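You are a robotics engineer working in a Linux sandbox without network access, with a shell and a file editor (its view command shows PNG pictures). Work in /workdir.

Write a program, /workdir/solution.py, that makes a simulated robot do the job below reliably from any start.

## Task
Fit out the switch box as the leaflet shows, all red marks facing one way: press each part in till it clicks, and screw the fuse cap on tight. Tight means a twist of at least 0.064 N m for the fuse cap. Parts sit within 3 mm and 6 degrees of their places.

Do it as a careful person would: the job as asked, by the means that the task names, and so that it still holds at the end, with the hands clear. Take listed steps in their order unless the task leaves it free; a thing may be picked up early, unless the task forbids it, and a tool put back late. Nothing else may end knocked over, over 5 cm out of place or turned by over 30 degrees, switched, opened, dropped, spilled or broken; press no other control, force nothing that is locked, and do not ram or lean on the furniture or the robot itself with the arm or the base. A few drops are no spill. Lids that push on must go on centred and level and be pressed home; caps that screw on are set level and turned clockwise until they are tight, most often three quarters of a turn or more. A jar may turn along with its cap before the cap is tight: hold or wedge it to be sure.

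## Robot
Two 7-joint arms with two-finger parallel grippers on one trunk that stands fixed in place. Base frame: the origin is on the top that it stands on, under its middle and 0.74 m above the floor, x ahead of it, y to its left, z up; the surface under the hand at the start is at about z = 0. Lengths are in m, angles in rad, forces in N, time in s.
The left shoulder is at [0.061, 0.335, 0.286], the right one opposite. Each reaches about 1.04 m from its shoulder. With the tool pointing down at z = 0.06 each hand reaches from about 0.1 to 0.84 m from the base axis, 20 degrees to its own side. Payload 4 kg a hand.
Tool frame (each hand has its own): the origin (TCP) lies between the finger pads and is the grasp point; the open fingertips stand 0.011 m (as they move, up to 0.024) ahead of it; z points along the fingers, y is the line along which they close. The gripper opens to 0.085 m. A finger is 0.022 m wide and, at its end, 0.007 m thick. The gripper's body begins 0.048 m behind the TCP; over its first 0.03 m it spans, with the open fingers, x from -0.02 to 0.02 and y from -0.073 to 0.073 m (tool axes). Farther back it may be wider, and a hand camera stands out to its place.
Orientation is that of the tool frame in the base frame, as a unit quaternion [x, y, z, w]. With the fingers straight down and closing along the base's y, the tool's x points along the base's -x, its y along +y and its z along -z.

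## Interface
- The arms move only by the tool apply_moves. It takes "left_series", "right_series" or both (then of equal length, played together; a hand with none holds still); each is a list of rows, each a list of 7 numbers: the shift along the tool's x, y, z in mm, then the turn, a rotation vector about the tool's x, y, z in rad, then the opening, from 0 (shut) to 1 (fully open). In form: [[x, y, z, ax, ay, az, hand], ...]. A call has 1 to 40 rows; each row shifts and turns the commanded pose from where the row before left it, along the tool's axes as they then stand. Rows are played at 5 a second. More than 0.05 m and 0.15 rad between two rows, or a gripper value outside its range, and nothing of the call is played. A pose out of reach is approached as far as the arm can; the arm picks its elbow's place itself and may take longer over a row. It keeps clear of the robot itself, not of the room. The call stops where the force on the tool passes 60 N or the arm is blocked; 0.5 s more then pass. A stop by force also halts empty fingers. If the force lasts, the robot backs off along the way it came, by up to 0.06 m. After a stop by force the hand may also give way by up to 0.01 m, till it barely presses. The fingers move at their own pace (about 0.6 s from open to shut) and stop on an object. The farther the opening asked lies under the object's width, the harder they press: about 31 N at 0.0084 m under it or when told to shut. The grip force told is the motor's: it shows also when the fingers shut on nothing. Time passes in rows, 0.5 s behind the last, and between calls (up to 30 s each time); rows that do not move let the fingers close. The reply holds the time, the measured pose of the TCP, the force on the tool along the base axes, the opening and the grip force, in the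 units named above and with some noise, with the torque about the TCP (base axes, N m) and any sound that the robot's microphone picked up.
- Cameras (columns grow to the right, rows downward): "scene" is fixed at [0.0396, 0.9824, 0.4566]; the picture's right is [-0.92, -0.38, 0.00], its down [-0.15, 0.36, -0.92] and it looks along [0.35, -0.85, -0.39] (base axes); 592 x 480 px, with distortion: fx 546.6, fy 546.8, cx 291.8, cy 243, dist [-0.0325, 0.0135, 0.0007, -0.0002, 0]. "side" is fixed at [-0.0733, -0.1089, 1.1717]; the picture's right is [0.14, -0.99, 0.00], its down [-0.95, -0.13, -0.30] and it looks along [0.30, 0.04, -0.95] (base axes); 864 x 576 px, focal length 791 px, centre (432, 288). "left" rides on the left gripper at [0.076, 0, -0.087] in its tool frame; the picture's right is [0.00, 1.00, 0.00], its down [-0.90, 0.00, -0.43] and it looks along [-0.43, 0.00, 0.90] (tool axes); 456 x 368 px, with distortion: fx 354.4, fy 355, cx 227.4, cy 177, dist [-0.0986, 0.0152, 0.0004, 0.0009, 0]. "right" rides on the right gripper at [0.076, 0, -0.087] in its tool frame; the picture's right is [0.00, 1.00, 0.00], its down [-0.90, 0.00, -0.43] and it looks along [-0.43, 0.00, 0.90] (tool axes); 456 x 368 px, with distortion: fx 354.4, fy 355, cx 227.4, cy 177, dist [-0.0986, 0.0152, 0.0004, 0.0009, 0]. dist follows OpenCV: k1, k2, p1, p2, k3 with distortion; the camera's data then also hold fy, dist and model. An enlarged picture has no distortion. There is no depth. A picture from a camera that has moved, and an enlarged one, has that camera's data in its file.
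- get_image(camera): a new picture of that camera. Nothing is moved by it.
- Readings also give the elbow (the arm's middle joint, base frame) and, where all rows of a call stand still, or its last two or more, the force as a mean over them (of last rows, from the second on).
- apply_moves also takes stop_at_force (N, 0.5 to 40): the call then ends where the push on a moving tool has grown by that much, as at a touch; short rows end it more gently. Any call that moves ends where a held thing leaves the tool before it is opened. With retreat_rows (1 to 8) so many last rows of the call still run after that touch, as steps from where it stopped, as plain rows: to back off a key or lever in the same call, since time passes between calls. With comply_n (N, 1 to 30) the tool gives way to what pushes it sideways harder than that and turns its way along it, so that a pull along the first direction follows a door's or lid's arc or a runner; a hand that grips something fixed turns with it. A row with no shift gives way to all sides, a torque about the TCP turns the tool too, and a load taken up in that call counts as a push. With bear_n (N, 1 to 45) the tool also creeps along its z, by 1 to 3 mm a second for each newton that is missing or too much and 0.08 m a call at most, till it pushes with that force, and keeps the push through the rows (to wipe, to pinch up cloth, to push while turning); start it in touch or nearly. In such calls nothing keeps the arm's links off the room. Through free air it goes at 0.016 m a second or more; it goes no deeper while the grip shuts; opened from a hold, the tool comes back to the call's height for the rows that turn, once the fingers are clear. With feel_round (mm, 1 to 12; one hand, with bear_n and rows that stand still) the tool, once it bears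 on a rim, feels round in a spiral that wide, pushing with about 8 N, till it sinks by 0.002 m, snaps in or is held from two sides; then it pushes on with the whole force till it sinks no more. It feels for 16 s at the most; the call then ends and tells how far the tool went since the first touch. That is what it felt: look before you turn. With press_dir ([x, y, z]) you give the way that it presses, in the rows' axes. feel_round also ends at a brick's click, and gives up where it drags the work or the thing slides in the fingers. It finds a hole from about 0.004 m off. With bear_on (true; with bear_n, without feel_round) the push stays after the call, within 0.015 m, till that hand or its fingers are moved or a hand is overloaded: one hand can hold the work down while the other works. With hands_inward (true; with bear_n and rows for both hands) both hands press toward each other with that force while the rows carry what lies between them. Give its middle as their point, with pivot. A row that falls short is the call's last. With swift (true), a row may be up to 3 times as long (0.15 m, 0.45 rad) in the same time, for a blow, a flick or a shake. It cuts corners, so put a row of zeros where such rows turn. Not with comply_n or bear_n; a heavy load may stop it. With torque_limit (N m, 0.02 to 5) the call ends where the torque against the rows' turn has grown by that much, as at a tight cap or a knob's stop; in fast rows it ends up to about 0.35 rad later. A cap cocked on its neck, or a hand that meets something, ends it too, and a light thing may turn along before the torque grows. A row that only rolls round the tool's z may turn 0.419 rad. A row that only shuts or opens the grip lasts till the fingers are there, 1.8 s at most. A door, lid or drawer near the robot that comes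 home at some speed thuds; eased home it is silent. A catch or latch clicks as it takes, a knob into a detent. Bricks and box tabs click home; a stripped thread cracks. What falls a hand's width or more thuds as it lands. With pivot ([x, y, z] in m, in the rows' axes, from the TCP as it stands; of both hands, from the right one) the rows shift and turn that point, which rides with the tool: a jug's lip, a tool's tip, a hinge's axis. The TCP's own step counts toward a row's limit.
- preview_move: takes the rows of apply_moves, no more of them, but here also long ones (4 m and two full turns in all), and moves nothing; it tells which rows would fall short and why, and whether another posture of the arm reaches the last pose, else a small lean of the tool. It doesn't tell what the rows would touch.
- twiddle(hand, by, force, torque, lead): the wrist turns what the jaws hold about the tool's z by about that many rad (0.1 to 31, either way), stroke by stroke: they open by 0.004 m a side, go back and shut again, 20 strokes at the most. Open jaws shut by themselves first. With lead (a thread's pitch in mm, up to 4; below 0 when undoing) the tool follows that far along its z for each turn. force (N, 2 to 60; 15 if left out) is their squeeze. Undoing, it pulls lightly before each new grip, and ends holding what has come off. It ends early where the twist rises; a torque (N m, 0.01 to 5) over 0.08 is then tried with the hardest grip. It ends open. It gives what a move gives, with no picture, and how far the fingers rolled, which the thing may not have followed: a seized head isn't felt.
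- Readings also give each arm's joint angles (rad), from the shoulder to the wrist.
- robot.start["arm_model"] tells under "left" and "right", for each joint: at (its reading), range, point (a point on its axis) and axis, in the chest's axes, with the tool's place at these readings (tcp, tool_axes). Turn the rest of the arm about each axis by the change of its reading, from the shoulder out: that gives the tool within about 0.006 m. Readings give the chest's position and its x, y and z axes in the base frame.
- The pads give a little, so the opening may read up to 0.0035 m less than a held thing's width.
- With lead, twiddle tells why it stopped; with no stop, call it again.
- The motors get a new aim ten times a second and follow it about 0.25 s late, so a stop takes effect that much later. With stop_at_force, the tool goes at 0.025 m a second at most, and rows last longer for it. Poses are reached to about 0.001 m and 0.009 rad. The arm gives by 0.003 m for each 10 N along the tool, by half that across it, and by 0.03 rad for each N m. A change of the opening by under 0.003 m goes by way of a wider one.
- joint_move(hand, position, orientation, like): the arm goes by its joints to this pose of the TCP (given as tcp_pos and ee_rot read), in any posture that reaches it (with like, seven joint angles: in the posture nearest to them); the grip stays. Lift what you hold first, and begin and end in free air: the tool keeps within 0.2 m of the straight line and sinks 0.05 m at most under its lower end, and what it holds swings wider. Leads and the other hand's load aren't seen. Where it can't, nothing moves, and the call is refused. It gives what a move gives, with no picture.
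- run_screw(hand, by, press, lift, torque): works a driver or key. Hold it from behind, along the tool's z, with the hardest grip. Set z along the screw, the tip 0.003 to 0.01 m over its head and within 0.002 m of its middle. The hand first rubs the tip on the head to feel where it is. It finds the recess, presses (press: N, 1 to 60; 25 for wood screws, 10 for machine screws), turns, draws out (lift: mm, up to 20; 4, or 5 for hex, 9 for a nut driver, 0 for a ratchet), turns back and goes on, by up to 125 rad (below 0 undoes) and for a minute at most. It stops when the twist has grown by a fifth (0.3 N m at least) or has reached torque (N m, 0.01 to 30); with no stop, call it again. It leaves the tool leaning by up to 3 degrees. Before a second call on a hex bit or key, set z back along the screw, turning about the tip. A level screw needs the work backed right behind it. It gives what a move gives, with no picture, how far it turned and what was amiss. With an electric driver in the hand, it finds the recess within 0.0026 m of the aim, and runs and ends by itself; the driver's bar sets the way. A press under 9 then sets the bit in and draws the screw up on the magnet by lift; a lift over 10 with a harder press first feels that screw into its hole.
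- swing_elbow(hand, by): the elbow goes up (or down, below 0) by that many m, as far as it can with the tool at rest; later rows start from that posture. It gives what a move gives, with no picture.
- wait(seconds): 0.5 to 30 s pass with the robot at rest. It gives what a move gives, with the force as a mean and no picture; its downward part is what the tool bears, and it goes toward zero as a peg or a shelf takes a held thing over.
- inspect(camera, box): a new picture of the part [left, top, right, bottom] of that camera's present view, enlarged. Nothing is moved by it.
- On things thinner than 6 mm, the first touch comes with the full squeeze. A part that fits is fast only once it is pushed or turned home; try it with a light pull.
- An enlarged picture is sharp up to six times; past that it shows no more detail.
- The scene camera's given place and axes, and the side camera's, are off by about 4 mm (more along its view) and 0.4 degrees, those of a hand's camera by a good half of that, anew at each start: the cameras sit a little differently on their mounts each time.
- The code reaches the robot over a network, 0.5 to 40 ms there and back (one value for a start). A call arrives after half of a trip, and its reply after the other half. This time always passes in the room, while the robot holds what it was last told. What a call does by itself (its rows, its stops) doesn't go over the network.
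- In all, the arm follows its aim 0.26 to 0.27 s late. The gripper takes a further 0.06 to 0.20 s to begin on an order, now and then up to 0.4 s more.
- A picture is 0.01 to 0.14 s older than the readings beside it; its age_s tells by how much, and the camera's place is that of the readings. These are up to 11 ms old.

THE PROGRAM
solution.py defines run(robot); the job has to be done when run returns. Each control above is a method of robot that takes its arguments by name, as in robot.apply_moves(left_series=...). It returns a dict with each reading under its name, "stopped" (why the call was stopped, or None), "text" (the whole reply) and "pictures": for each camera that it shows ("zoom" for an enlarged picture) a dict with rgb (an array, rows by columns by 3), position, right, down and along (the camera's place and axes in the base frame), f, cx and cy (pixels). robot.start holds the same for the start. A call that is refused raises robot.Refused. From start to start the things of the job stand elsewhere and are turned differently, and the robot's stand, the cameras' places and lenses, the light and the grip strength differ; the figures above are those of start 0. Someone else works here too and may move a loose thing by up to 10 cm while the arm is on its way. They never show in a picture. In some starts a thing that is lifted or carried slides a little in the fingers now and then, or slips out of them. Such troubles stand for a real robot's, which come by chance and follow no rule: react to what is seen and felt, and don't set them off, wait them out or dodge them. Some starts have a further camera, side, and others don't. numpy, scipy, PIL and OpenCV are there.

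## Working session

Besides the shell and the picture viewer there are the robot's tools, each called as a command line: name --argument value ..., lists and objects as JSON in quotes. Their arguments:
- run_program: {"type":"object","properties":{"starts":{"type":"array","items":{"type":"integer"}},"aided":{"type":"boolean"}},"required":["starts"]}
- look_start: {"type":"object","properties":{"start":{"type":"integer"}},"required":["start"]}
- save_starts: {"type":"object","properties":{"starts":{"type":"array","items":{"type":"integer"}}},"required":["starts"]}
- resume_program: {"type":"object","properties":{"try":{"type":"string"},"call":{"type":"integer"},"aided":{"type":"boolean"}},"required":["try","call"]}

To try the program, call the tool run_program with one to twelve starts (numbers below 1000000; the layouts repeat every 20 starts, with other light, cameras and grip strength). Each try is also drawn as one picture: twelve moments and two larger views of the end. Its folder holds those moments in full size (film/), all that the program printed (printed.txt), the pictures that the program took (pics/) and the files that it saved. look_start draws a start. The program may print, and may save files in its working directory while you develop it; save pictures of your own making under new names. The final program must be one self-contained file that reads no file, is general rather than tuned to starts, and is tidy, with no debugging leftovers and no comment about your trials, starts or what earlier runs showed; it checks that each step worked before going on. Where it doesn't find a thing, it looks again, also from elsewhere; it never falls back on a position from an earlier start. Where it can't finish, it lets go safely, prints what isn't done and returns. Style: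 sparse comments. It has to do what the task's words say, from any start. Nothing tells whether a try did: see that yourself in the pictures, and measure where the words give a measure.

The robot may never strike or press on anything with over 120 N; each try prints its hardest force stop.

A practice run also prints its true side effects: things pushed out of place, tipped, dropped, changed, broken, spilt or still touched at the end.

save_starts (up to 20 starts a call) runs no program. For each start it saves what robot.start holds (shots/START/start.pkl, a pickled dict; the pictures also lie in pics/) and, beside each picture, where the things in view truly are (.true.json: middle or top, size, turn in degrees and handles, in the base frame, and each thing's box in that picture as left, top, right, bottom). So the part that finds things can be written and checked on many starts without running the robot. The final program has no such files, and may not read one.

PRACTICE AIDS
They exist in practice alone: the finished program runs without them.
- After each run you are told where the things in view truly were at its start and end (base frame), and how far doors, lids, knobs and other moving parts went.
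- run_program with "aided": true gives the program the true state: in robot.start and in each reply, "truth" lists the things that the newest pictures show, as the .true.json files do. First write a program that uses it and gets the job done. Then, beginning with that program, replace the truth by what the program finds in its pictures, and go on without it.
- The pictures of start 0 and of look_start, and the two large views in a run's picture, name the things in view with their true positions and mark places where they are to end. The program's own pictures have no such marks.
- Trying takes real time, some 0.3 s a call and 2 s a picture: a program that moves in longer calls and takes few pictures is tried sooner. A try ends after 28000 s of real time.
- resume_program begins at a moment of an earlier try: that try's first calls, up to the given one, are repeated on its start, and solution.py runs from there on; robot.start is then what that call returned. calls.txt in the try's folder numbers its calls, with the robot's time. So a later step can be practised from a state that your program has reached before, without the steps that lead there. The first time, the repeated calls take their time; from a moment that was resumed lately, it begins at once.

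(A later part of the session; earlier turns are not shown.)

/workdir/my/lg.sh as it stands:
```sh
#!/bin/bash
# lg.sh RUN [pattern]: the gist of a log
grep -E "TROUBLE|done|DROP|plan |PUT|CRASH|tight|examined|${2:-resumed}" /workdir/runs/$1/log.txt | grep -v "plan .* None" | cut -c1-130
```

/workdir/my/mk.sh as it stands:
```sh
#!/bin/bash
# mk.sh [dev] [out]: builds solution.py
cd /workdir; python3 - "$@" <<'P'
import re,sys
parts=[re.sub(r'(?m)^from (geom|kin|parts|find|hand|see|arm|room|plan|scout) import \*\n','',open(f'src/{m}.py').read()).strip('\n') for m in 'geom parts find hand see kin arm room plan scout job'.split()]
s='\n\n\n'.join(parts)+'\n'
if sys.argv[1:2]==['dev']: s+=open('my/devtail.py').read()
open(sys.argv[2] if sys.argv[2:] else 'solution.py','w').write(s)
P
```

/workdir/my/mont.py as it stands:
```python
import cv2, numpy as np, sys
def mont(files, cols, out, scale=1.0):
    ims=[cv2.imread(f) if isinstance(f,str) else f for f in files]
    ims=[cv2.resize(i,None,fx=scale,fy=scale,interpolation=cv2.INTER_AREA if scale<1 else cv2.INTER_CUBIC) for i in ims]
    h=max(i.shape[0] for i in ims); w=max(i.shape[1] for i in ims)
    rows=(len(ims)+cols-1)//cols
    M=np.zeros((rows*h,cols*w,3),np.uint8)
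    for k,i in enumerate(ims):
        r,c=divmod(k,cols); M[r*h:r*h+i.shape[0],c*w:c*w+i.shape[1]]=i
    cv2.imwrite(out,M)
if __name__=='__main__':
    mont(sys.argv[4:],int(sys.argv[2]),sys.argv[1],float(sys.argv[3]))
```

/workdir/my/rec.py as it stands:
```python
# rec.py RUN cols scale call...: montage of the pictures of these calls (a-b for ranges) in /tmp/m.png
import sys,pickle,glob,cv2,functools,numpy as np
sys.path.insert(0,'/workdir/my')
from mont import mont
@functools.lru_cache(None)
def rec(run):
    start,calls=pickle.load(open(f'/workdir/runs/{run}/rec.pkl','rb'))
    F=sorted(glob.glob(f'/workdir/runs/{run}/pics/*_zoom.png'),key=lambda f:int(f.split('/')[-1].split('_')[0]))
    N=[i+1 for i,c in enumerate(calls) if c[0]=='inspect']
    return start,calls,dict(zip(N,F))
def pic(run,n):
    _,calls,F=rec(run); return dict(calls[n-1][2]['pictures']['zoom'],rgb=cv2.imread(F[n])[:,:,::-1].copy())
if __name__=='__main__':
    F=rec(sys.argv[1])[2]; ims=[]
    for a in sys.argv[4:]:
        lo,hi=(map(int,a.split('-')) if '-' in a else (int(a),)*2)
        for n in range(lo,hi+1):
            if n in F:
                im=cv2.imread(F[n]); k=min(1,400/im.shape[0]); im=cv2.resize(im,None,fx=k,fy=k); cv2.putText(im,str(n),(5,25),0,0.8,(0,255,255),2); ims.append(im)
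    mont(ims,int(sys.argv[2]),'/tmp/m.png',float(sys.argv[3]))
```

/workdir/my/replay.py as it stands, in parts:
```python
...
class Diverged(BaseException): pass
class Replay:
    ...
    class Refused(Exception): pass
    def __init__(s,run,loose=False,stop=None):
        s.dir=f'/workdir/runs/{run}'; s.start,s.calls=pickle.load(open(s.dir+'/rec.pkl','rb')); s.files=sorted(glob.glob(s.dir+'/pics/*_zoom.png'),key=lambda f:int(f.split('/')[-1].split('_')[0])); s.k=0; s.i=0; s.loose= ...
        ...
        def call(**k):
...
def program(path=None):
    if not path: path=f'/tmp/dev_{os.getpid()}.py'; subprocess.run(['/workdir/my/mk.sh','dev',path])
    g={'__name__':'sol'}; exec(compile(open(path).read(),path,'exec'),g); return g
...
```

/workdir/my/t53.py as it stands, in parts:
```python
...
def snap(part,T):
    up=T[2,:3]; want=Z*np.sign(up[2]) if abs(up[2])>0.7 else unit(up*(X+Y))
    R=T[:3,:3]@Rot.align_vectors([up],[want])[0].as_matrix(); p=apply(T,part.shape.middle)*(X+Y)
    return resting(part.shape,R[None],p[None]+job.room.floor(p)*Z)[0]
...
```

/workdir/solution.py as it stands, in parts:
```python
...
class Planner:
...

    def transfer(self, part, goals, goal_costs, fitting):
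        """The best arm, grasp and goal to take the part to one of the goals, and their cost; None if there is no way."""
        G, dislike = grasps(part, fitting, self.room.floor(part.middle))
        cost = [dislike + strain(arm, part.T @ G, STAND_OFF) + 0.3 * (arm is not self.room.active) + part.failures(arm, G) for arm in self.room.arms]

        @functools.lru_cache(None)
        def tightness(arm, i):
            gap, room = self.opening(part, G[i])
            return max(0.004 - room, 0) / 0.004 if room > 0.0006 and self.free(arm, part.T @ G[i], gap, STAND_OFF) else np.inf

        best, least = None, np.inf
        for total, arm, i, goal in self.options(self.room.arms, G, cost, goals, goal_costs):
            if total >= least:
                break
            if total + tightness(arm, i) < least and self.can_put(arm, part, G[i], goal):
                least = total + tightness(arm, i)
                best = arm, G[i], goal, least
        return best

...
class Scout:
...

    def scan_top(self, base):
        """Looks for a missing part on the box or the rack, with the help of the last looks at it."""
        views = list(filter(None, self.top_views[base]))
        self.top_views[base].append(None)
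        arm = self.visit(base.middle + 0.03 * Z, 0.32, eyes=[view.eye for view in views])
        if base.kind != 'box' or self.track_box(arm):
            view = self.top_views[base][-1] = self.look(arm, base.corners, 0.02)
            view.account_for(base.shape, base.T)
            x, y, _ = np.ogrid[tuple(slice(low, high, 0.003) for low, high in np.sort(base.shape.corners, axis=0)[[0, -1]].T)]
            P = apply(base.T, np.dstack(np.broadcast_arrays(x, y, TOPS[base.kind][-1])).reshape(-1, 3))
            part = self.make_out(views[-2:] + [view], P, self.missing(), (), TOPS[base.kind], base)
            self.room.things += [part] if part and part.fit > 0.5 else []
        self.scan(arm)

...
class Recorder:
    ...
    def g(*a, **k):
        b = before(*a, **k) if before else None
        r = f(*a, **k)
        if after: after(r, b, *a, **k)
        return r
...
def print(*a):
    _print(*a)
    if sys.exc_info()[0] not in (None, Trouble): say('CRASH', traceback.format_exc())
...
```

View /workdir/runs/035_start1023/film.png

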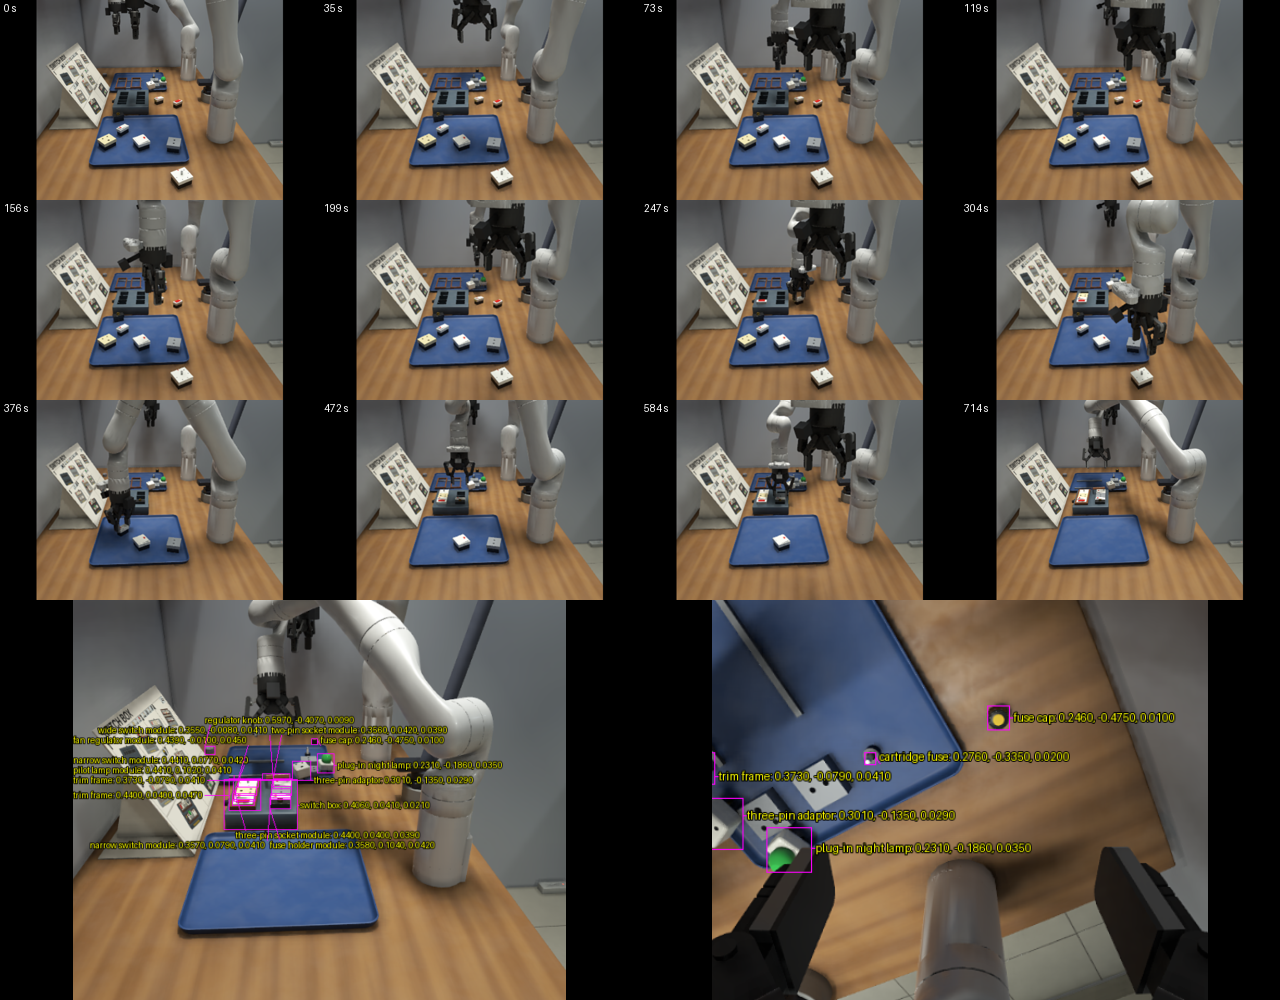

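```bash
cd /workdir; awk '$1>=670' runs/035_start1025/log.txt | cut -c1-170 | head -42; echo; awk '$1>=895' runs/035_start1024/log.txt | cut -c1-150 | head -16; grep -n -A14 "DROP night" runs/035_start1024/log.txt | cut -c1-150
```

```text
 671 1204.2    twidd r  [361.6 117.7  86.8] F [0.2, 0.9, -0.6] gap 0.0321 fingers rolled: 2.007 / strokes: 2
 674 1217.1    twidd r  [361.4 117.9  87.3] F [0.6, -0.7, 0.0] gap 0.0321 fingers rolled: 2.007 / strokes: 2
 677 1229.7    twidd r  [360.5 117.8  87. ] F [0.5, -0.2, -0.5] gap 0.0327 fingers rolled: 2.007 / strokes: 2
 680 1246.8    twidd r  [361.9 116.9  87.4] F [0.8, -0.3, 0.3] gap 0.0327 fingers rolled: 0.384 / strokes: 2 / stopped: the twist at the wrist rose to the torque asked fo
 683 1250.2 tight 12.426
 683 1250.2 == adaptor
 683 1250.2 plan direct None
 683 1250.2 plan STAGE None
 683 1250.2 plan STAGE right cost 3.8 lean 120 goal [220.   84.   20.9]
 687 1259.6 see adaptor mid [ 173.5 -381.4   21.8] yaw -69.3 tilt 91.9 fit 0.90 v1 
 687 1259.6 see adaptor mid [ 173.3 -383.1   20.4] yaw -68.8 tilt 90.4 fit 0.81 v3 SURE
 687 1259.6 examined adaptor -> [-0.   0.1 -0. ] [0.1 0.  0. ]
 691 1266.9    apply r {'stop_at_force': 5} [ 174.4 -382.6   35.6] F [0.0, -0.2, 0.0] gap 0.0598 
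 695 1271.7 DOUBT [ 173.3 -383.1   20.4]
 695 1271.7 TROUBLE the adaptor did not come up in the grip
 695 1271.7 == adaptor
 697 1274.8 visit right [ 176. -384.    0.] 0.34
 699 1274.8 see adaptor mid [ 108.9 -449.    21.6] yaw -69.4 tilt 91.9 fit 0.90 v1 
 700 1274.8 see night lamp mid [ 137.8 -449.3   30.5] yaw 177.4 tilt 0.0 fit 0.22 v1 
 704 1288.8 visit right [ 108.9 -449.    21.6] 0.25
 705 1288.8 see adaptor mid [ 106.2 -449.9   22.4] yaw -70.9 tilt 91.9 fit 0.89 v1 
 705 1288.8 see adaptor mid [ 107.7 -448.9   19.7] yaw -69.7 tilt 91.5 fit 0.87 v2 SURE
 705 1288.8 examined adaptor -> [-0.4 -2.1  1.2] [-0.4 -0.3  0.4]
 706 1288.8 plan direct None
 706 1288.8 plan STAGE None
 706 1288.8 plan STAGE right cost 6.4 lean 135 goal [237.   43.   20.9]
 706 1288.8 TROUBLE no clear way
 706 1288.8 == adaptor
 706 1288.8 plan direct None
 706 1288.8 plan STAGE None
 706 1288.8 plan STAGE right cost 10.5 lean 135 goal [237.   43.   20.9]
 706 1288.8 TROUBLE no clear way
 706 1288.8 == adaptor
 706 1288.8 plan direct None
 706 1288.8 plan STAGE None
 706 1288.8 plan STAGE right cost 14.7 lean 135 goal [177.  -37.   20.9]
 706 1288.8 TROUBLE no clear way
 706 1288.8 == adaptor
 706 1288.8 plan direct None
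 706 1288.8 plan STAGE None
 706 1288.8 plan STAGE right cost 18.9 lean 135 goal [177.   -3.   20.9]
 706 1288.8 TROUBLE no clear way

 895 1767.5 see night lamp mid [239.9 -79.9  30.5] yaw 136.6 tilt 0.0 fit 0.13 v1 
 896 1767.5 see night lamp mid [308.3 173.1  30.5] yaw 147.3 tilt 0.0 fit 0.11 v1 
 897 1767.5 see night lamp mid [302.6 151.3  19.4] yaw 0.1 tilt 107.3 fit 0.24 v1 
 898 1777.0 visit right [283.   29.1  57.8] 0.25
 899 1777.0 see night lamp mid [278.6  22.2  63.5] yaw -21.8 tilt 89.5 fit 0.82 v1 
 899 1777.0 see night lamp mid [280.8  23.7  67.4] yaw 147.2 tilt 78.8 fit 0.67 v2 
 899 1777.0 examined night lamp -> [-6.9 -4.5 -4.4] [  5.2   3.6 -69.2]
 901 1784.2 visit right [280.8  23.7  67.4] 0.25
 902 1784.2 see night lamp mid [283.   20.7  65.6] yaw 6.1 tilt 75.6 fit 0.82 v1 
 902 1784.2 see night lamp mid [281.9  22.   69.6] yaw -10.9 tilt 82.6 fit 0.74 v3 SURE
 902 1784.2 examined night lamp -> [ 5.  -2.4 -0.5] [-5.1 -2.2 87.5]
 903 1784.2 plan direct None
 903 1784.2 plan STAGE None
 903 1784.2 plan STAGE None
 903 1784.2 plan STAGE None
 903 1784.2 DOUBT [281.9  22.   69.6]
557: 772 1399.7 DROP night lamp [304.6 -42.7 155.3]
558- 774 1401.7 TROUBLE the night lamp slipped out of the fingers
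559- 774 1401.7 DOUBT [304.7 -42.7 155.3]
560- 774 1401.7 == night lamp
561- 776 1404.4 visit right [270.8  28.4  72.9] 0.32
562- 777 1404.4 box [ 0.1  0.5 -0. ] [-0.  -0.  -0.2] sup 0.61 5356
563- 778 1404.4 see night lamp mid [278.9  20.9  63.2] yaw -14.8 tilt 85.6 fit 0.84 v1 
564- 780 1412.7 visit right [278.9  20.9  63.2] 0.25
565- 781 1412.7 see night lamp mid [281.5  24.5  66.3] yaw 152.3 tilt 85.3 fit 0.77 v1 
566- 781 1412.7 see night lamp mid [282.   22.6  69.7] yaw -13.7 tilt 87.7 fit 0.75 v2 SURE
567- 781 1412.7 examined night lamp -> [-5.7 -5.4  3.3] [-1.8  1.6 10.6]
568- 782 1412.7 plan direct None
569- 782 1412.7 plan STAGE None
570- 782 1412.7 plan STAGE None
571- 782 1412.7 plan STAGE None
```

View /workdir/runs/035_start1025/film.png

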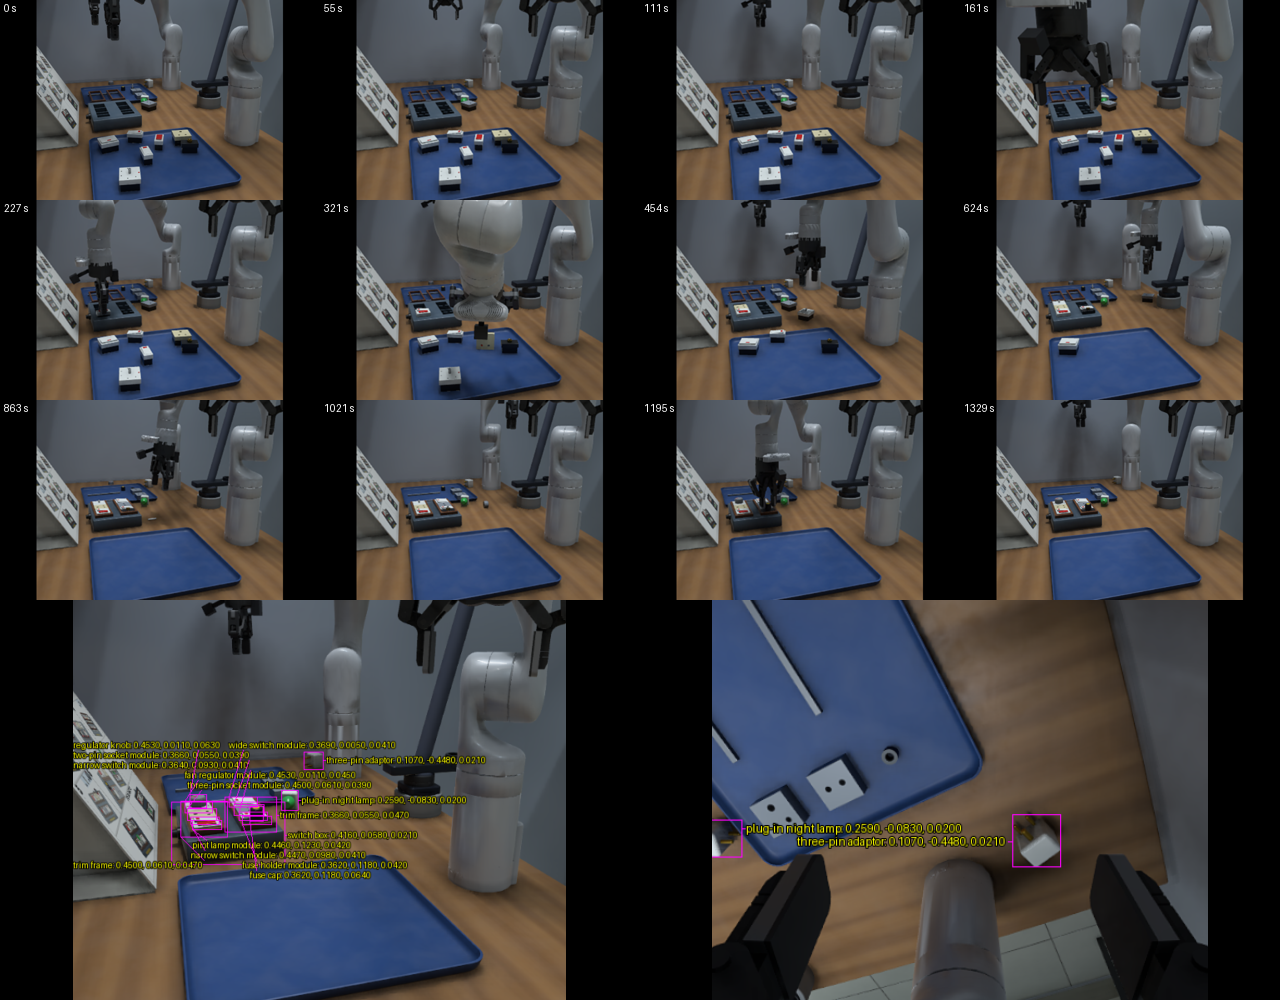

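```bash
cd /workdir/my; grep -l "states/" *.py; cat $(grep -l "pickle.dump" *.py | grep -v devtail | tail -1) | head -20; cd ..; for r in 1028 1029 1031; do echo == $r; my/lg.sh 035_start$r | tail -14; done
```

```text
devtail.py
e2.py
state.py
t61.py
t70.py
from data import *
from parts import *
from collections import defaultdict
def feat(c):
    c=np.log(c+12.); return np.stack([c.mean(-1),c[...,0]-c[...,2],c[...,1]-(c[...,0]+c[...,2])/2],-1)
D=defaultdict(list)
for s in SETS:
    d=load(s); V=views(s,d)
    for l,v in zip(d['log'],V):
        v.blockers=[]
        F=feat(v.rgb); wood=(F[...,1]>0.4)&(F[...,1]<1.2)&(abs(F[...,2])<0.12); blue=(F[...,1]<-0.35)&(abs(F[...,2])<0.2)
        w=np.median(F[wood],0); D['wood'].append(np.c_[F[wood][::400],np.full(len(F[wood][::400]),s)])
        if blue.sum()>1000: D['blue'].append(np.c_[F[blue][::400],np.full(len(F[blue][::400]),s)])
        for k,T,t in things(s):
            if t['tilt']: continue
            sh=SHAPES[k]; uv=v.project(apply(T,sh.corners))
            if not(((uv>0)&(uv<v.size-1)).all() and not ((uv[:,1]>660)&(abs(uv[:,0]-684)>300)).any()): continue
            T=refine(sh,[v],T,[.002,.002,1e-4,1e-4,1e-4,.03],(1.5,1,.6))
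            if support(sh,[v],T)[0]<0.4: continue
            i,a=sh.spots_seen(apply(inv(T),v.eye))
== 1028
 390  722.5 examined fan regulator -> [ 0.7 -0.6 -0.2] [-0.1 -0.5 -0.5]
 391  722.5 plan STAGE left cost 2.6 lean 30 goal [480. -40.   0.]
 395  737.5 examined fan regulator -> GONE
 409  762.0 examined fan regulator -> [ 2.3 -1.8 -0.3] [-0.1 -0.6  0.3]
 410  762.0 plan STAGE left cost 2.6 lean 30 goal [480. -40.   0.]
 414  778.4 examined fan regulator -> GONE
 430  804.8 examined fan regulator -> [-3.4  2.4 -0.3] [  -1.1    0.2 -179.2]
 431  804.8 plan STAGE left cost 2.6 lean 30 goal [480. -40.   0.]
 435  820.5 examined fan regulator -> GONE
 448  844.0 examined fan regulator -> [-1.3  0.8 -0.3] [-0.4 -0.8 -1.8]
 449  844.0 plan STAGE left cost 2.6 lean 30 goal [480. -40.   0.]
 453  859.9 examined fan regulator -> GONE
 456  868.8 CRASH Traceback (most recent call last):
    try: (resumed if robot.start['t'] > 1 else _run)(REC)
== 1029
 596 1021.5 plan direct right cost 0.7 lean 0 goal [216.2  53.9  42.1]
 600 1033.0 examined frame -> [-0.1  0.5 -3.8] [ 0.  -0.3  0.3]
 604 1041.0 examined frame -> [ 0.3 -0.7  0. ] [ 0.   0.  -0.1]
 605 1041.0 plan direct right cost 1.2 lean 0 goal [216.2  53.9  42.1]
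 609 1057.1 examined frame -> [-0.1  0.1 -0.1] [ 0. -0. -0.]
 617 1074.8 TROUBLE the frame slipped out of the fingers
 624 1085.7 examined frame -> [0.7 4.1 7.8] [ 1.8  1.3 -0.8]
 625 1085.7 plan STAGE right cost 2.2 lean 0 goal [ 60. 140.   0.]
 627 1102.6 examined frame -> [-0.1 -0.7 -0.8] [ 0.2  0.1 -0. ]
 634 1119.2 PUT frame [ 60. 140.   0.] yaw 90.0 tilt 0.0
 641 1133.9 plan direct right cost 0.0 lean 0 goal [216.3  53.7  42.1]
 645 1137.0 examined frame -> [-0.5  0.2 -0.6] [-0.1 -0.   0.3]
 662 1162.5 CRASH Traceback (most recent call last):
    try: (resumed if robot.start['t'] > 1 else _run)(REC)
== 1031
 485  930.5 examined fuse cap -> [-0.7 -1.5  0. ] [ 0.   0.  -0.4]
 490  938.2 examined wide switch -> [-1.5 -0.3  0. ] [ 0.  -0.   1.2]
 493  943.4 examined adaptor -> [0.4 0.1 0. ] [ 0.  -0.   0.2]
 496  943.4 TROUBLE no narrow switch was found
 498  949.6 examined night lamp -> [-0.7 -0.7 -0. ] [-0.   0.   0.9]
 501  955.1 examined fuse -> [-0.2 -0.5  0. ] [ 0. -0.  0.]
 506  964.3 examined fuse cap -> GONE
 552 1055.2 examined wide switch -> GONE
 604 1171.6 examined two-pin socket -> [-0.6 -0.3 -0. ] [-0.  0.  0.]
 609 1178.6 examined knob -> [-0.7  0.6  0. ] [-0.   0.  -0.5]
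 615 1186.3 examined fuse cap -> [ 0.7  0.3 -0. ] [-0.  -0.   0.3]
 622 1196.0 examined wide switch -> [ 0.7  0.1 -0. ] [-0.   0.   0.2]
 625 1200.5 CRASH Traceback (most recent call last):
    try: (resumed if robot.start['t'] > 1 else _run)(REC)
```

```bash
cd /workdir; cat my/state.py; awk '$1>=385 && $1<=415' runs/035_start1028/log.txt | cut -c1-140; echo; grep -A200 "DROP frame" runs/035_start1029/log.txt | grep -vE "visit|box \[|see " | cut -c1-150 | head -90
```

```text
# state.py RUN [solution]: replays a try and saves the job's state before each late part (and the frames) for resume_program
import sys,pickle,os
sys.path.insert(0,'/workdir/my')
from replay import *
run=sys.argv[1]; os.environ['DEV_RUN']=run; g=program(sys.argv[2] if sys.argv[2:] else None); seen=set()
def dump(job):
    n=len(job.todo); R=g['REC']
    if n in seen or n not in (15,7,5,4): return
    seen.add(n); room=job.room
    st=dict(run=run,n=R.n,t=R.t,start={k:v for k,v in R.start.items() if k!='truth'},readings={k:v for k,v in room.readings.items() if k not in('pictures','truth')},table=room.table,
        things=[(t.kind,t.T,t.fit,t.sure) for t in room.things],arms=[(a.mount,a.gain,a.home,a.aim,a.opening) for a in room.arms],active=room.arms.index(room.active),
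        fitted=[tuple(s) for s in job.fitted],wanted=dict(job.scout.wanted))
    k=max(i for i,c in enumerate(R.calls) if c[0]!='inspect' and not isinstance(c[2],str))+1
    pickle.dump(st,open(f'/workdir/my/states/{run}_{n}.pkl','wb')); print(run,'todo',n,'call',k,'t',R.t,flush=True)
    if n==4: raise Diverged('done')
g['wrap'](g['Job'],'fit',dump)
try: g['run'](Replay(run,stop=620))
except Diverged as e: print(run,'stopped:',e)
 385  711.5 see knob mid [ 395.8 -229.8   12.3] yaw -113.3 tilt 0.0 fit 0.13 v1 
 386  711.5 see fuse cap mid [322.9  93.1   9.2] yaw 103.1 tilt 112.5 fit 0.42 v1 
 387  711.5 see fuse cap mid [490.3  87.3  15.3] yaw 96.7 tilt 92.0 fit 0.32 v1 
 388  711.5 see fuse cap mid [392.1  84.9  17.9] yaw -58.0 tilt 131.1 fit 0.29 v1 
 389  722.5 visit left [ 282.  -110.2   65.3] 0.25
 390  722.5 see fan regulator mid [ 282.4 -110.8   65.5] yaw 19.3 tilt 84.5 fit 0.94 v1 
 390  722.5 see fan regulator mid [ 282.4 -110.7   65.7] yaw 20.0 tilt 84.9 fit 0.90 v2 SURE
 390  722.5 examined fan regulator -> [ 0.7 -0.6 -0.2] [-0.1 -0.5 -0.5]
 391  722.5 plan direct None
 391  722.5 plan STAGE left cost 2.6 lean 30 goal [480. -40.   0.]
 395  737.5 see None 
 395  737.5 see None 
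 395  737.5 DOUBT [ 282.4 -110.7   65.7]
 395  737.5 examined fan regulator -> GONE
 396  737.5 pick False gap 85.2
 397  746.7 == fan regulator
 400  752.0 visit left [325.8 -77.1  58.8] 0.32
 401  752.0 box [-0.   0.1  0. ] [-0. -0.  0.] sup 0.84 2515
 402  752.0 see fan regulator mid [ 281.3 -109.2   63.8] yaw 16.7 tilt 84.3 fit 0.91 v1 
 404  752.0 see fuse cap mid [327.8  82.5  22.6] yaw 8.2 tilt 140.6 fit 0.50 v1 
 405  752.0 see fuse cap mid [ 384.  -186.9   12.8] yaw 14.0 tilt 104.8 fit 0.29 v1 
 406  752.0 see knob mid [ 402.  -219.1   12.3] yaw 173.6 tilt 0.0 fit 0.02 v1 
 407  752.0 see fuse cap mid [243.4  82.1  23.2] yaw 18.0 tilt 51.6 fit 0.28 v1 
 408  762.0 visit left [ 281.3 -109.2   63.8] 0.25
 409  762.0 see fan regulator mid [ 282.3 -110.8   65.1] yaw 20.5 tilt 83.7 fit 0.88 v1 
 409  762.0 see fan regulator mid [ 282.4 -110.7   65.9] yaw 19.1 tilt 84.8 fit 0.88 v2 SURE
 409  762.0 examined fan regulator -> [ 2.3 -1.8 -0.3] [-0.1 -0.6  0.3]
 410  762.0 plan direct None
 410  762.0 plan STAGE left cost 2.6 lean 30 goal [480. -40.   0.]
 414  778.4 see None 
 414  778.4 see None 
 414  778.4 DOUBT [ 282.4 -110.7   65.9]
 414  778.4 examined fan regulator -> GONE
 415  778.4 pick False gap 85.2

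 395  625.0 DROP frame [ 394.8 -143.   130.5]
 396  626.1    apply r  [ 394.8 -142.5  148.4] F [0.3, 0.1, -0.4] gap 0.0716 heard: thud
 397  627.2 TROUBLE the frame slipped out of the fingers
 397  627.2 DOUBT [ 394.9 -143.1  130.5]
 397  627.2 == frame
 403  636.7 examined frame -> [-0.5  0.  -0.1] [0.1 0.  0.1]
 404  636.7 plan direct right cost 0.2 lean 0 goal [217.2  55.5  42.2]
 407  648.5 examined frame -> [-0.2 -0.1 -0.1] [-0.3 -0.2 -0. ]
 411  661.3    apply r {'stop_at_force': 5} [ 444.2 -158.8   35.6] F [-0.6, -0.7, -0.5] gap 0.0791 
 413  663.8    apply r {'stop_at_force': 6} [ 443.9 -158.7   47.7] F [-0.3, -0.9, -0.2] gap 0.0592 
 414  665.1 pick True gap 59.2
 419  674.2 over [-0.4  0.2 19. ] [ 0. -0. -0.] true [ 0.9 -0.8  5.9] t180
 420  675.7    apply r {'stop_at_force': 3} [217.4  56.3  78. ] F [-1.0, -0.8, 0.0] gap 0.0592 
 421  679.1    apply r {'bear_n': 7} [218.   57.   76.5] F [-0.4, -0.2, 6.4] gap 0.0592 
 422  683.1    apply r {'bear_n': 8, 'feel_round': 3} [216.8  57.   70.6] F [0.9, -1.0, 0.1] gap 0.0592 the right tool went since the first touch: [-0
 423  684.8    apply r {'bear_n': 12} [216.9  57.3  70.5] F [0.0, -1.0, 12.2] gap 0.0592 
 424  686.5    apply r {'bear_n': 18} [216.8  57.5  70.4] F [0.1, 0.2, 17.9] gap 0.0592 
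 425  688.3    apply r {'bear_n': 25} [216.5  57.7  70.3] F [-1.1, -0.6, 24.2] gap 0.0592 
 425  688.3 in False False [-0.3 -1.1  5.4] [-0.4 -2.  -0.2]
 431  692.5 over [-0.2 -0.  18.4] [0.2 0.1 0.3] true [ 0.3 -0.4  7.5] t178
 432  694.0    apply r {'stop_at_force': 3} [217.3  55.9  78.2] F [-0.2, 1.0, 0.3] gap 0.0592 
 433  697.4    apply r {'bear_n': 7} [218.4  56.9  75.8] F [0.4, 1.3, 7.2] gap 0.0592 
 434  701.9    apply r {'bear_n': 8, 'feel_round': 3} [216.4  54.   64. ] F [-0.3, -0.8, 1.3] gap 0.0592 the right tool went since the first touch: [-
 435  703.6    apply r {'bear_n': 12} [216.5  54.1  64. ] F [-0.2, -1.0, 8.9] gap 0.0592 
 436  705.4    apply r {'bear_n': 18} [216.5  54.3  63.9] F [-1.3, -1.2, 18.4] gap 0.0592 
 437  707.1    apply r {'bear_n': 25} [216.6  54.5  63.7] F [-0.9, -0.3, 25.7] gap 0.0592 
 437  707.1 in True False [ 1.6 -1.1 -1.3] [-0.1  0.3  0.1]
 443  711.3 over [-0.4 -0.1 19.4] [ 0.2 -0.  -0.1] true [-0.1  1.3  6.4] t180
 444  712.9    apply r {'stop_at_force': 3} [216.6  55.7  77.6] F [-0.2, 0.4, -0.6] gap 0.0592 
 445  716.2    apply r {'bear_n': 7} [216.9  57.1  70.1] F [-0.9, -0.5, 5.4] gap 0.0592 
 446  717.9    apply r {'bear_n': 12} [216.9  57.2  70.1] F [-0.5, -1.4, 12.4] gap 0.0592 
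 447  719.6    apply r {'bear_n': 18} [217.   57.4  70. ] F [-0.1, 0.0, 17.9] gap 0.0592 
 448  721.4    apply r {'bear_n': 25} [217.   57.6  69.9] F [-0.3, -1.9, 26.0] gap 0.0592 
 448  721.4 in False False [-0.7  0.2  4.9] [-0.3 -3.3 -0.2]
 449  722.5 TROUBLE the frame did not click in
 449  722.5 PUT frame [ 444.  -156.2   12.9] yaw 98.5 tilt 6.5
 452  736.2    apply r {'stop_at_force': 2.5} [ 444.3 -158.1   36.6] F [0.1, -0.3, 0.9] gap 0.0588 stopped in row 24 (right hand): the force on the to
 455  739.4 == frame
 458  742.0 examined frame -> [ 1.7  0.6 -2.2] [0.5 0.9 0.1]
 461  749.1 examined frame -> [-1.4 -1.7  2.8] [-0.8 -0.7  0.1]
 462  749.1 plan direct right cost 0.2 lean 0 goal [216.9  55.4  42.2]
 464  761.0 examined frame -> [-0.2  1.2 -1.8] [1.  0.1 0. ]
 468  774.0    apply r {'stop_at_force': 5} [ 444.6 -157.6   35.3] F [0.1, -0.2, -0.5] gap 0.0793 
 470  776.3    apply r {'stop_at_force': 6} [ 444.3 -157.9   48. ] F [0.8, -0.5, 0.7] gap 0.0592 
 471  777.6 pick True gap 59.2
 476  783.4 over [ 0.4  0.2 18.7] [-0.  -0.1 -0.2] true [-1.9  0.5  7.1] t179
 477  784.9    apply r {'stop_at_force': 3} [217.1  55.5  78.2] F [-0.8, 0.2, 0.9] gap 0.0592 
 478  788.2    apply r {'bear_n': 7} [217.7  56.1  75.9] F [0.0, 0.2, 6.4] gap 0.0592 
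 479  793.2    apply r {'bear_n': 8, 'feel_round': 3} [216.2  54.9  64.7] F [0.5, 1.0, -1.0] gap 0.0592 the right tool went since the first touch: [-0
 480  794.9    apply r {'bear_n': 12} [216.5  55.2  64.3] F [0.6, -0.4, 11.1] gap 0.0592 
 481  796.7    apply r {'bear_n': 18} [216.5  55.3  64.3] F [-0.9, -1.4, 18.2] gap 0.0592 
 482  798.4    apply r {'bear_n': 25} [216.5  55.3  64.2] F [0.5, -0.7, 23.2] gap 0.0592 
 482  798.4 in True False [-0.2  1.3 -0.8] [0.7 0.4 0.6]
 488  802.8 over [ 0.4  0.2 18.5] [ 0.1 -0.2  0.2] true [-0.8  0.5  7.3] t179
 489  804.3    apply r {'stop_at_force': 3} [216.7  54.4  78.1] F [-0.1, -0.6, 0.3] gap 0.0592 
 490  807.6    apply r {'bear_n': 7} [216.7  54.8  64.2] F [-0.1, 0.2, 8.0] gap 0.0592 
 491  809.4    apply r {'bear_n': 12} [216.7  54.7  64.1] F [-0.2, -0.6, 11.4] gap 0.0592 
 492  811.1    apply r {'bear_n': 18} [216.8  54.7  64. ] F [-0.6, -1.0, 19.3] gap 0.0592 
 493  812.8    apply r {'bear_n': 25} [216.8  54.7  63.9] F [0.2, -0.8, 25.2] gap 0.0592 
 493  812.8 in True False [ 0.6  0.1 -1.1] [ 0.7 -1.   0.1]
 499  817.1 over [ 0.3 -0.4 19. ] [-0.  -0.1  0.2] true [-1.8  0.3  6.9] t179
 500  818.6    apply r {'stop_at_force': 3} [216.7  54.   78. ] F [0.9, 1.0, 0.5] gap 0.0592 
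 501  821.9    apply r {'bear_n': 7} [217.3  54.8  75.5] F [-0.1, -1.1, 5.4] gap 0.0592 
 502  825.0    apply r {'bear_n': 8, 'feel_round': 3} [216.2  54.3  64. ] F [-0.7, -0.6, 0.5] gap 0.0592 the right tool went since the first touch: [-
 503  826.8    apply r {'bear_n': 12} [216.2  54.5  63.9] F [-0.3, -0.9, 11.2] gap 0.0592 
 504  828.5    apply r {'bear_n': 18} [216.3  54.6  63.9] F [0.5, -1.1, 18.2] gap 0.0592 
 505  830.2    apply r {'bear_n': 25} [216.3  54.8  63.8] F [0.7, 0.0, 23.3] gap 0.0592 
 505  830.2 in True False [ 0.4  0.5 -1.1] [0.4 0.1 0.3]
 506  831.4 TROUBLE the frame did not click in
 506  831.4 PUT frame [ 444.3 -155.2   12.6] yaw 98.7 tilt 5.9
 509  841.8    apply r {'stop_at_force': 2.5} [ 444.7 -156.2   35.1] F [-1.0, -0.2, -0.2] gap 0.0592 stopped in row 24 (right hand): the force on the 
 512  845.0 == frame
 515  847.5 examined frame -> [-0.4 -0.4  0.1] [-0.2  1.3 -0.1]
 516  847.5 plan STAGE None
 516  847.5 plan STAGE left cost 6.8 lean 60 goal [ 63.5 140.   64.7]
 521  870.0 examined frame -> [ 0.2  1.7 -0.3] [-0.   0.  -0.2]
 525  877.2    apply l {'stop_at_force': 5} [ 411.8 -126.1   32.6] F [-0.3, 0.2, 0.1] gap 0.025 
 527  879.6    apply l {'stop_at_force': 6} [ 412.3 -125.7   45.6] F [0.3, 0.9, 0.1] gap 0.0061 
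 528  881.0 pick True gap 6.1
 528  881.0 PUT frame [ 63.5 140.   64.7] yaw 180.0 tilt 135.0
 534  902.9    apply l {'stop_at_force': 2.5} [ 26.5 167.1  76.3] F [0.6, -1.3, 1.3] gap 0.0061 stopped in row 23 (left hand): the force on the tool c
 537  906.9 == frame
 541  914.4 examined frame -> GONE
 542  914.4 plan direct right cost 0.5 lean 0 goal [216.7  54.5  42.2]
 548  935.5 examined frame -> [ 0.6 -2.4  0. ] [-0.  -0.   0.3]
 552  943.2    apply r {'stop_at_force': 5} [ 16.8 196.3  23.1] F [0.6, -0.4, -1.5] gap 0.0791 
 554  945.5    apply r {'stop_at_force': 6} [ 16.2 197.2  35.2] F [-0.3, 0.5, -0.7] gap 0.0588 
 555  946.8 pick True gap 58.8
 560  955.7 over [ 0.3  0.1 18.9] [-0.1  0.2  0.2] true [-1.9  0.1  6. ] t180
 561  957.2    apply r {'stop_at_force': 3} [216.2  53.1  78.6] F [0.0, 0.1, -0.1] gap 0.0588 
```

```bash
cd /workdir/my; export OMP_NUM_THREADS=1 OPENBLAS_NUM_THREADS=1; python3 rec.py 035_start1028 4 0.8 390 395 396 402; cp /tmp/m.png /tmp/a.png; python3 rec.py 035_start1024 4 0.8 778 781 899 902; cp /tmp/m.png /tmp/b.png;  python3 rec.py 035_start1034 4 0.7 133 135 137 139; cp /tmp/m.png /tmp/c.png; python3 rec.py 035_start1020 4 0.7 461 464 476;  python3 - <<'E'
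import cv2,numpy as np
I=[cv2.imread(f'/tmp/{n}.png') for n in 'abcm']; w=max(i.shape[1] for i in I)
cv2.imwrite('/tmp/m.png',np.vstack([np.pad(i,((0,0),(0,w-i.shape[1]),(0,0))) for i in I]))
E
grep -B14 -A3 "TROUBLE the narrow switch slipped" ../runs/035_start1031/log.txt | cut -c1-140; grep "table" ../runs/035_start103[14]/log.txt | cut -c1-330
```

```text
 332  642.8    apply r {'bear_n': 18} [355.8 -13.4  68.9] F [-0.4, -1.1, 17.9] gap 0.0241 heard: snap
 332  642.8 in True True [ 0.6  0.4 -0.9] [-0.2 -0.3 -0.3]
 333  644.2    apply r {'bear_n': 3} [355.8 -13.4  68.9] F [0.0, 0.5, 4.4] gap 0.0241 
 337  648.6 seated True [-0.  -0.1 -1.7] [ 0.  -0.1  0.1] fit 0.91
 337  648.6 done fuse holder (-62.5, -42, 24) clicks 5
 337  648.6 == narrow switch
 337  648.6 plan direct right cost 0.3 lean 0 goal [355.4 -38.8  24.6]
 340  654.4 see narrow switch mid [140.8 -60.2  17. ] yaw 135.4 tilt 0.0 fit 0.86 v1 SURE
 340  654.4 examined narrow switch -> [-0.8 -0.6 -3. ] [-0.1 -0.1  0.4]
 344  659.7    apply r {'stop_at_force': 5} [140.7 -60.4  42.8] F [-0.5, -0.7, -0.4] gap 0.0653 
 346  662.0    apply r {'stop_at_force': 6} [140.5 -60.   55.5] F [0.4, 0.3, -0.2] gap 0.045 
 347  663.3 pick True gap 45.0
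 348  665.8 DROP narrow switch [338.4 -39.9 144.1]
 350  668.2    apply r  [340.9 -40.3 169.8] F [-0.3, -0.1, 0.2] gap 0.0299 heard: thud
 350  668.2 TROUBLE the narrow switch slipped out of the fingers
 350  668.2 DOUBT [338.1 -39.8 144.1]
 350  668.2 == narrow switch
 352  671.2 visit right [403.7 -77.7  63.1] 0.32
../runs/035_start1031/log.txt:  40  108.0 table [ -56. -704.  744.  576.] | leaflet [537.  -57.4   0. ] yaw -89.1 tilt 0.0 | box [395.6 -77.6   0.2] yaw -92.2 tilt 0.0 | tray [370.1 240.1  -0.1] yaw 90.0 tilt 0.0 | tray [ 353.6 -401.6   -0.1] yaw 93.3 tilt 0.0 | rack [ 353.1 -402.7    3.9] yaw -86.5 tilt 0.0
../runs/035_start1034/log.txt:  40  100.2 table [ -48. -596.  740.  668.] | leaflet [533.8  34.9   0. ] yaw -90.1 tilt 0.0 | box [391.3  46.8  -0.4] yaw -91.9 tilt 0.0 | tray [371.3 339.3  -0.2] yaw 89.9 tilt 0.0 | tray [ 346.9 -251.5   -0.2] yaw 92.0 tilt 0.0 | rack [ 347.9 -254.9    3.6] yaw -88.0 tilt 0.0
../runs/035_start1034/log.txt:    self.scan(self.visit(np.r_[spot[:2].clip(*room.table + [[0.12], [-0.12]]), 0], 0.34))
```

View /tmp/m.png

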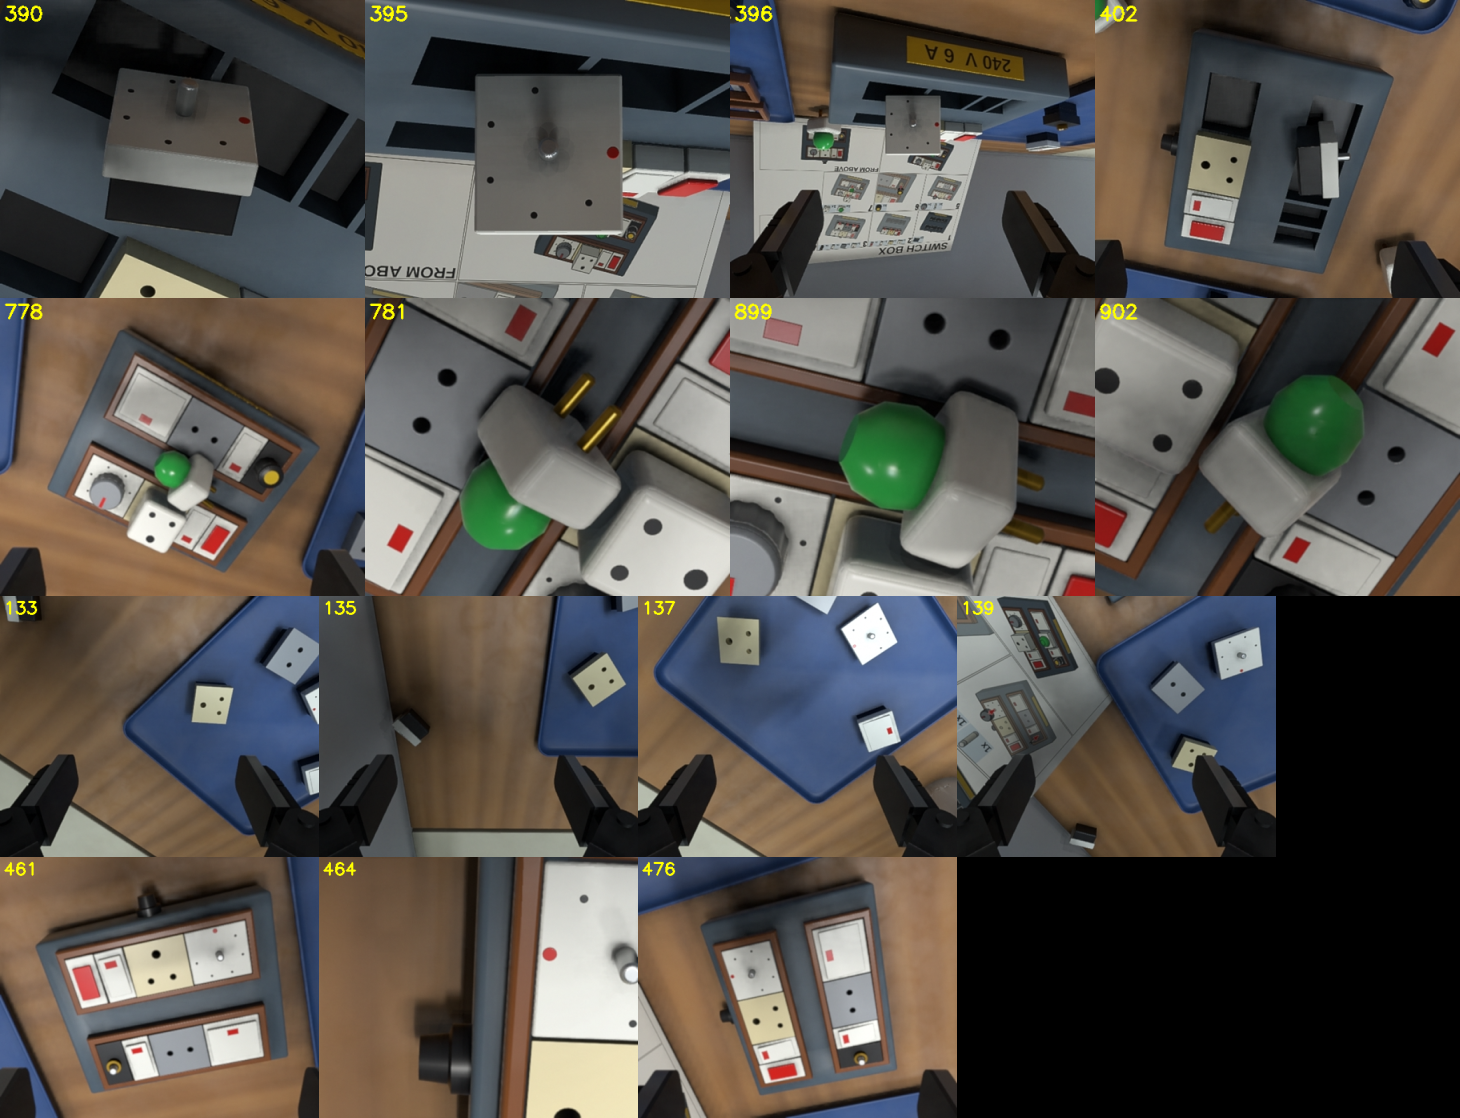

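```bash
cd /workdir/my; export OMP_NUM_THREADS=1 OPENBLAS_NUM_THREADS=1; mkdir -p snaps; cat > snap.py <<'E'
# snap.py RUN call...: replays a try with its own program and saves the job's state at the first fit/examine/scan at or after each call
import sys,pickle,os
sys.path.insert(0,'/workdir/my')
from replay import *
run=sys.argv[1]; os.environ['DEV_RUN']=run; g=program(f'/workdir/runs/{run}/solution.py'); todo=sorted(map(int,sys.argv[2:])); jobs=[]
g['wrap'](g['Job'],'__init__',lambda s,r:jobs.append(s))
def dump(*a,**k):
    R=g['REC']; job=jobs[0]; room=job.room
    if R.n<todo[0] or not room.box: return
    n=todo.pop(0)
    st=dict(run=run,n=R.n,t=R.t,start={k:v for k,v in R.start.items() if k!='truth'},readings={k:v for k,v in room.readings.items() if k not in('pictures','truth')},table=room.table,
        things=[(t.kind,t.T,t.fit,t.sure) for t in room.things],arms=[(a.mount,a.gain,a.home,a.aim,a.opening) for a in room.arms],active=room.arms.index(room.active),
        fitted=[tuple(s) for s in job.fitted],wanted=dict(job.scout.wanted))
    pickle.dump(st,open(f'/workdir/my/snaps/{run}_{n}.pkl','wb')); print(run,n,'at',R.n,flush=True)
    if not todo: raise Diverged('done')
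for c,m in (('Planner','transfer'),('Scout','examine'),('Scout','scan'),('Scout','scan_top')): g['wrap'](g[c],m,dump)
try: g['run'](Replay(run))
except Diverged as e: print(run,'stopped:',e)
E
(python3 snap.py 035_start1025 706; python3 snap.py 035_start1034 134;  python3 snap.py 035_start1020 457 ) 2>&1 | grep -v "^Trying" > /tmp/s1.txt &
(python3 snap.py 035_start1024 782; python3 snap.py 035_start1028 393 ) 2>&1 | grep -v "^Trying" > /tmp/s2.txt &
cd ..; for r in 1021 1026 1030 1032 1031 1025 1024 1020; do echo == $r; grep -E "DROP|done|TROUBLE" runs/035_start$r/log.txt | awk '/DROP|TROUBLE/{if(!t){t=$2;k=$0}} /done/{if(t){printf "%s %s %.0fs; ", $4,$5,$2-t; t=0}}'; echo; done; grep -c DROP runs/035*/log.txt | tr '\n' ' ' | sed 's/runs.035_start//g;s/.log.txt//g'
```

```text
== 1021
narrow switch 55s; fuse holder 48s; two-pin socket 199s; frame (0, 76s; fuse (-62.5, 173s; adaptor (0, 191s; night lamp 95s; 
== 1026
pilot lamp 101s; two-pin socket 85s; wide switch 41s; fuse (-62.5, 198s; fuse cap 126s; 
== 1030
pilot lamp 208s; narrow switch 100s; two-pin socket 149s; knob (50, 35s; fuse cap 152s; adaptor (0, 124s; night lamp 104s; 
== 1032
narrow switch 38s; narrow switch 165s; wide switch 91s; frame (0, 51s; fuse (-62.5, 282s; knob (50, 181s; fuse cap 37s; night lamp 70s; 
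== 1031
fuse holder 238s; 
== 1025
three-pin socket 96s; fan regulator 80s; two-pin socket 62s; wide switch 31s; frame (0, 54s; fuse (-62.5, 101s; knob (50, 166s; 
== 1024
narrow switch 46s; three-pin socket 146s; two-pin socket 42s; frame (0, 57s; fuse cap 142s; adaptor (0, 142s; 
== 1020
narrow switch 116s; narrow switch 101s; frame (0, 63s; 
1020:4 1021:7 1024:7 1025:7 1026:5 1028:1 1029:3 1030:7 1031:2 1032:8 1034:1 
```

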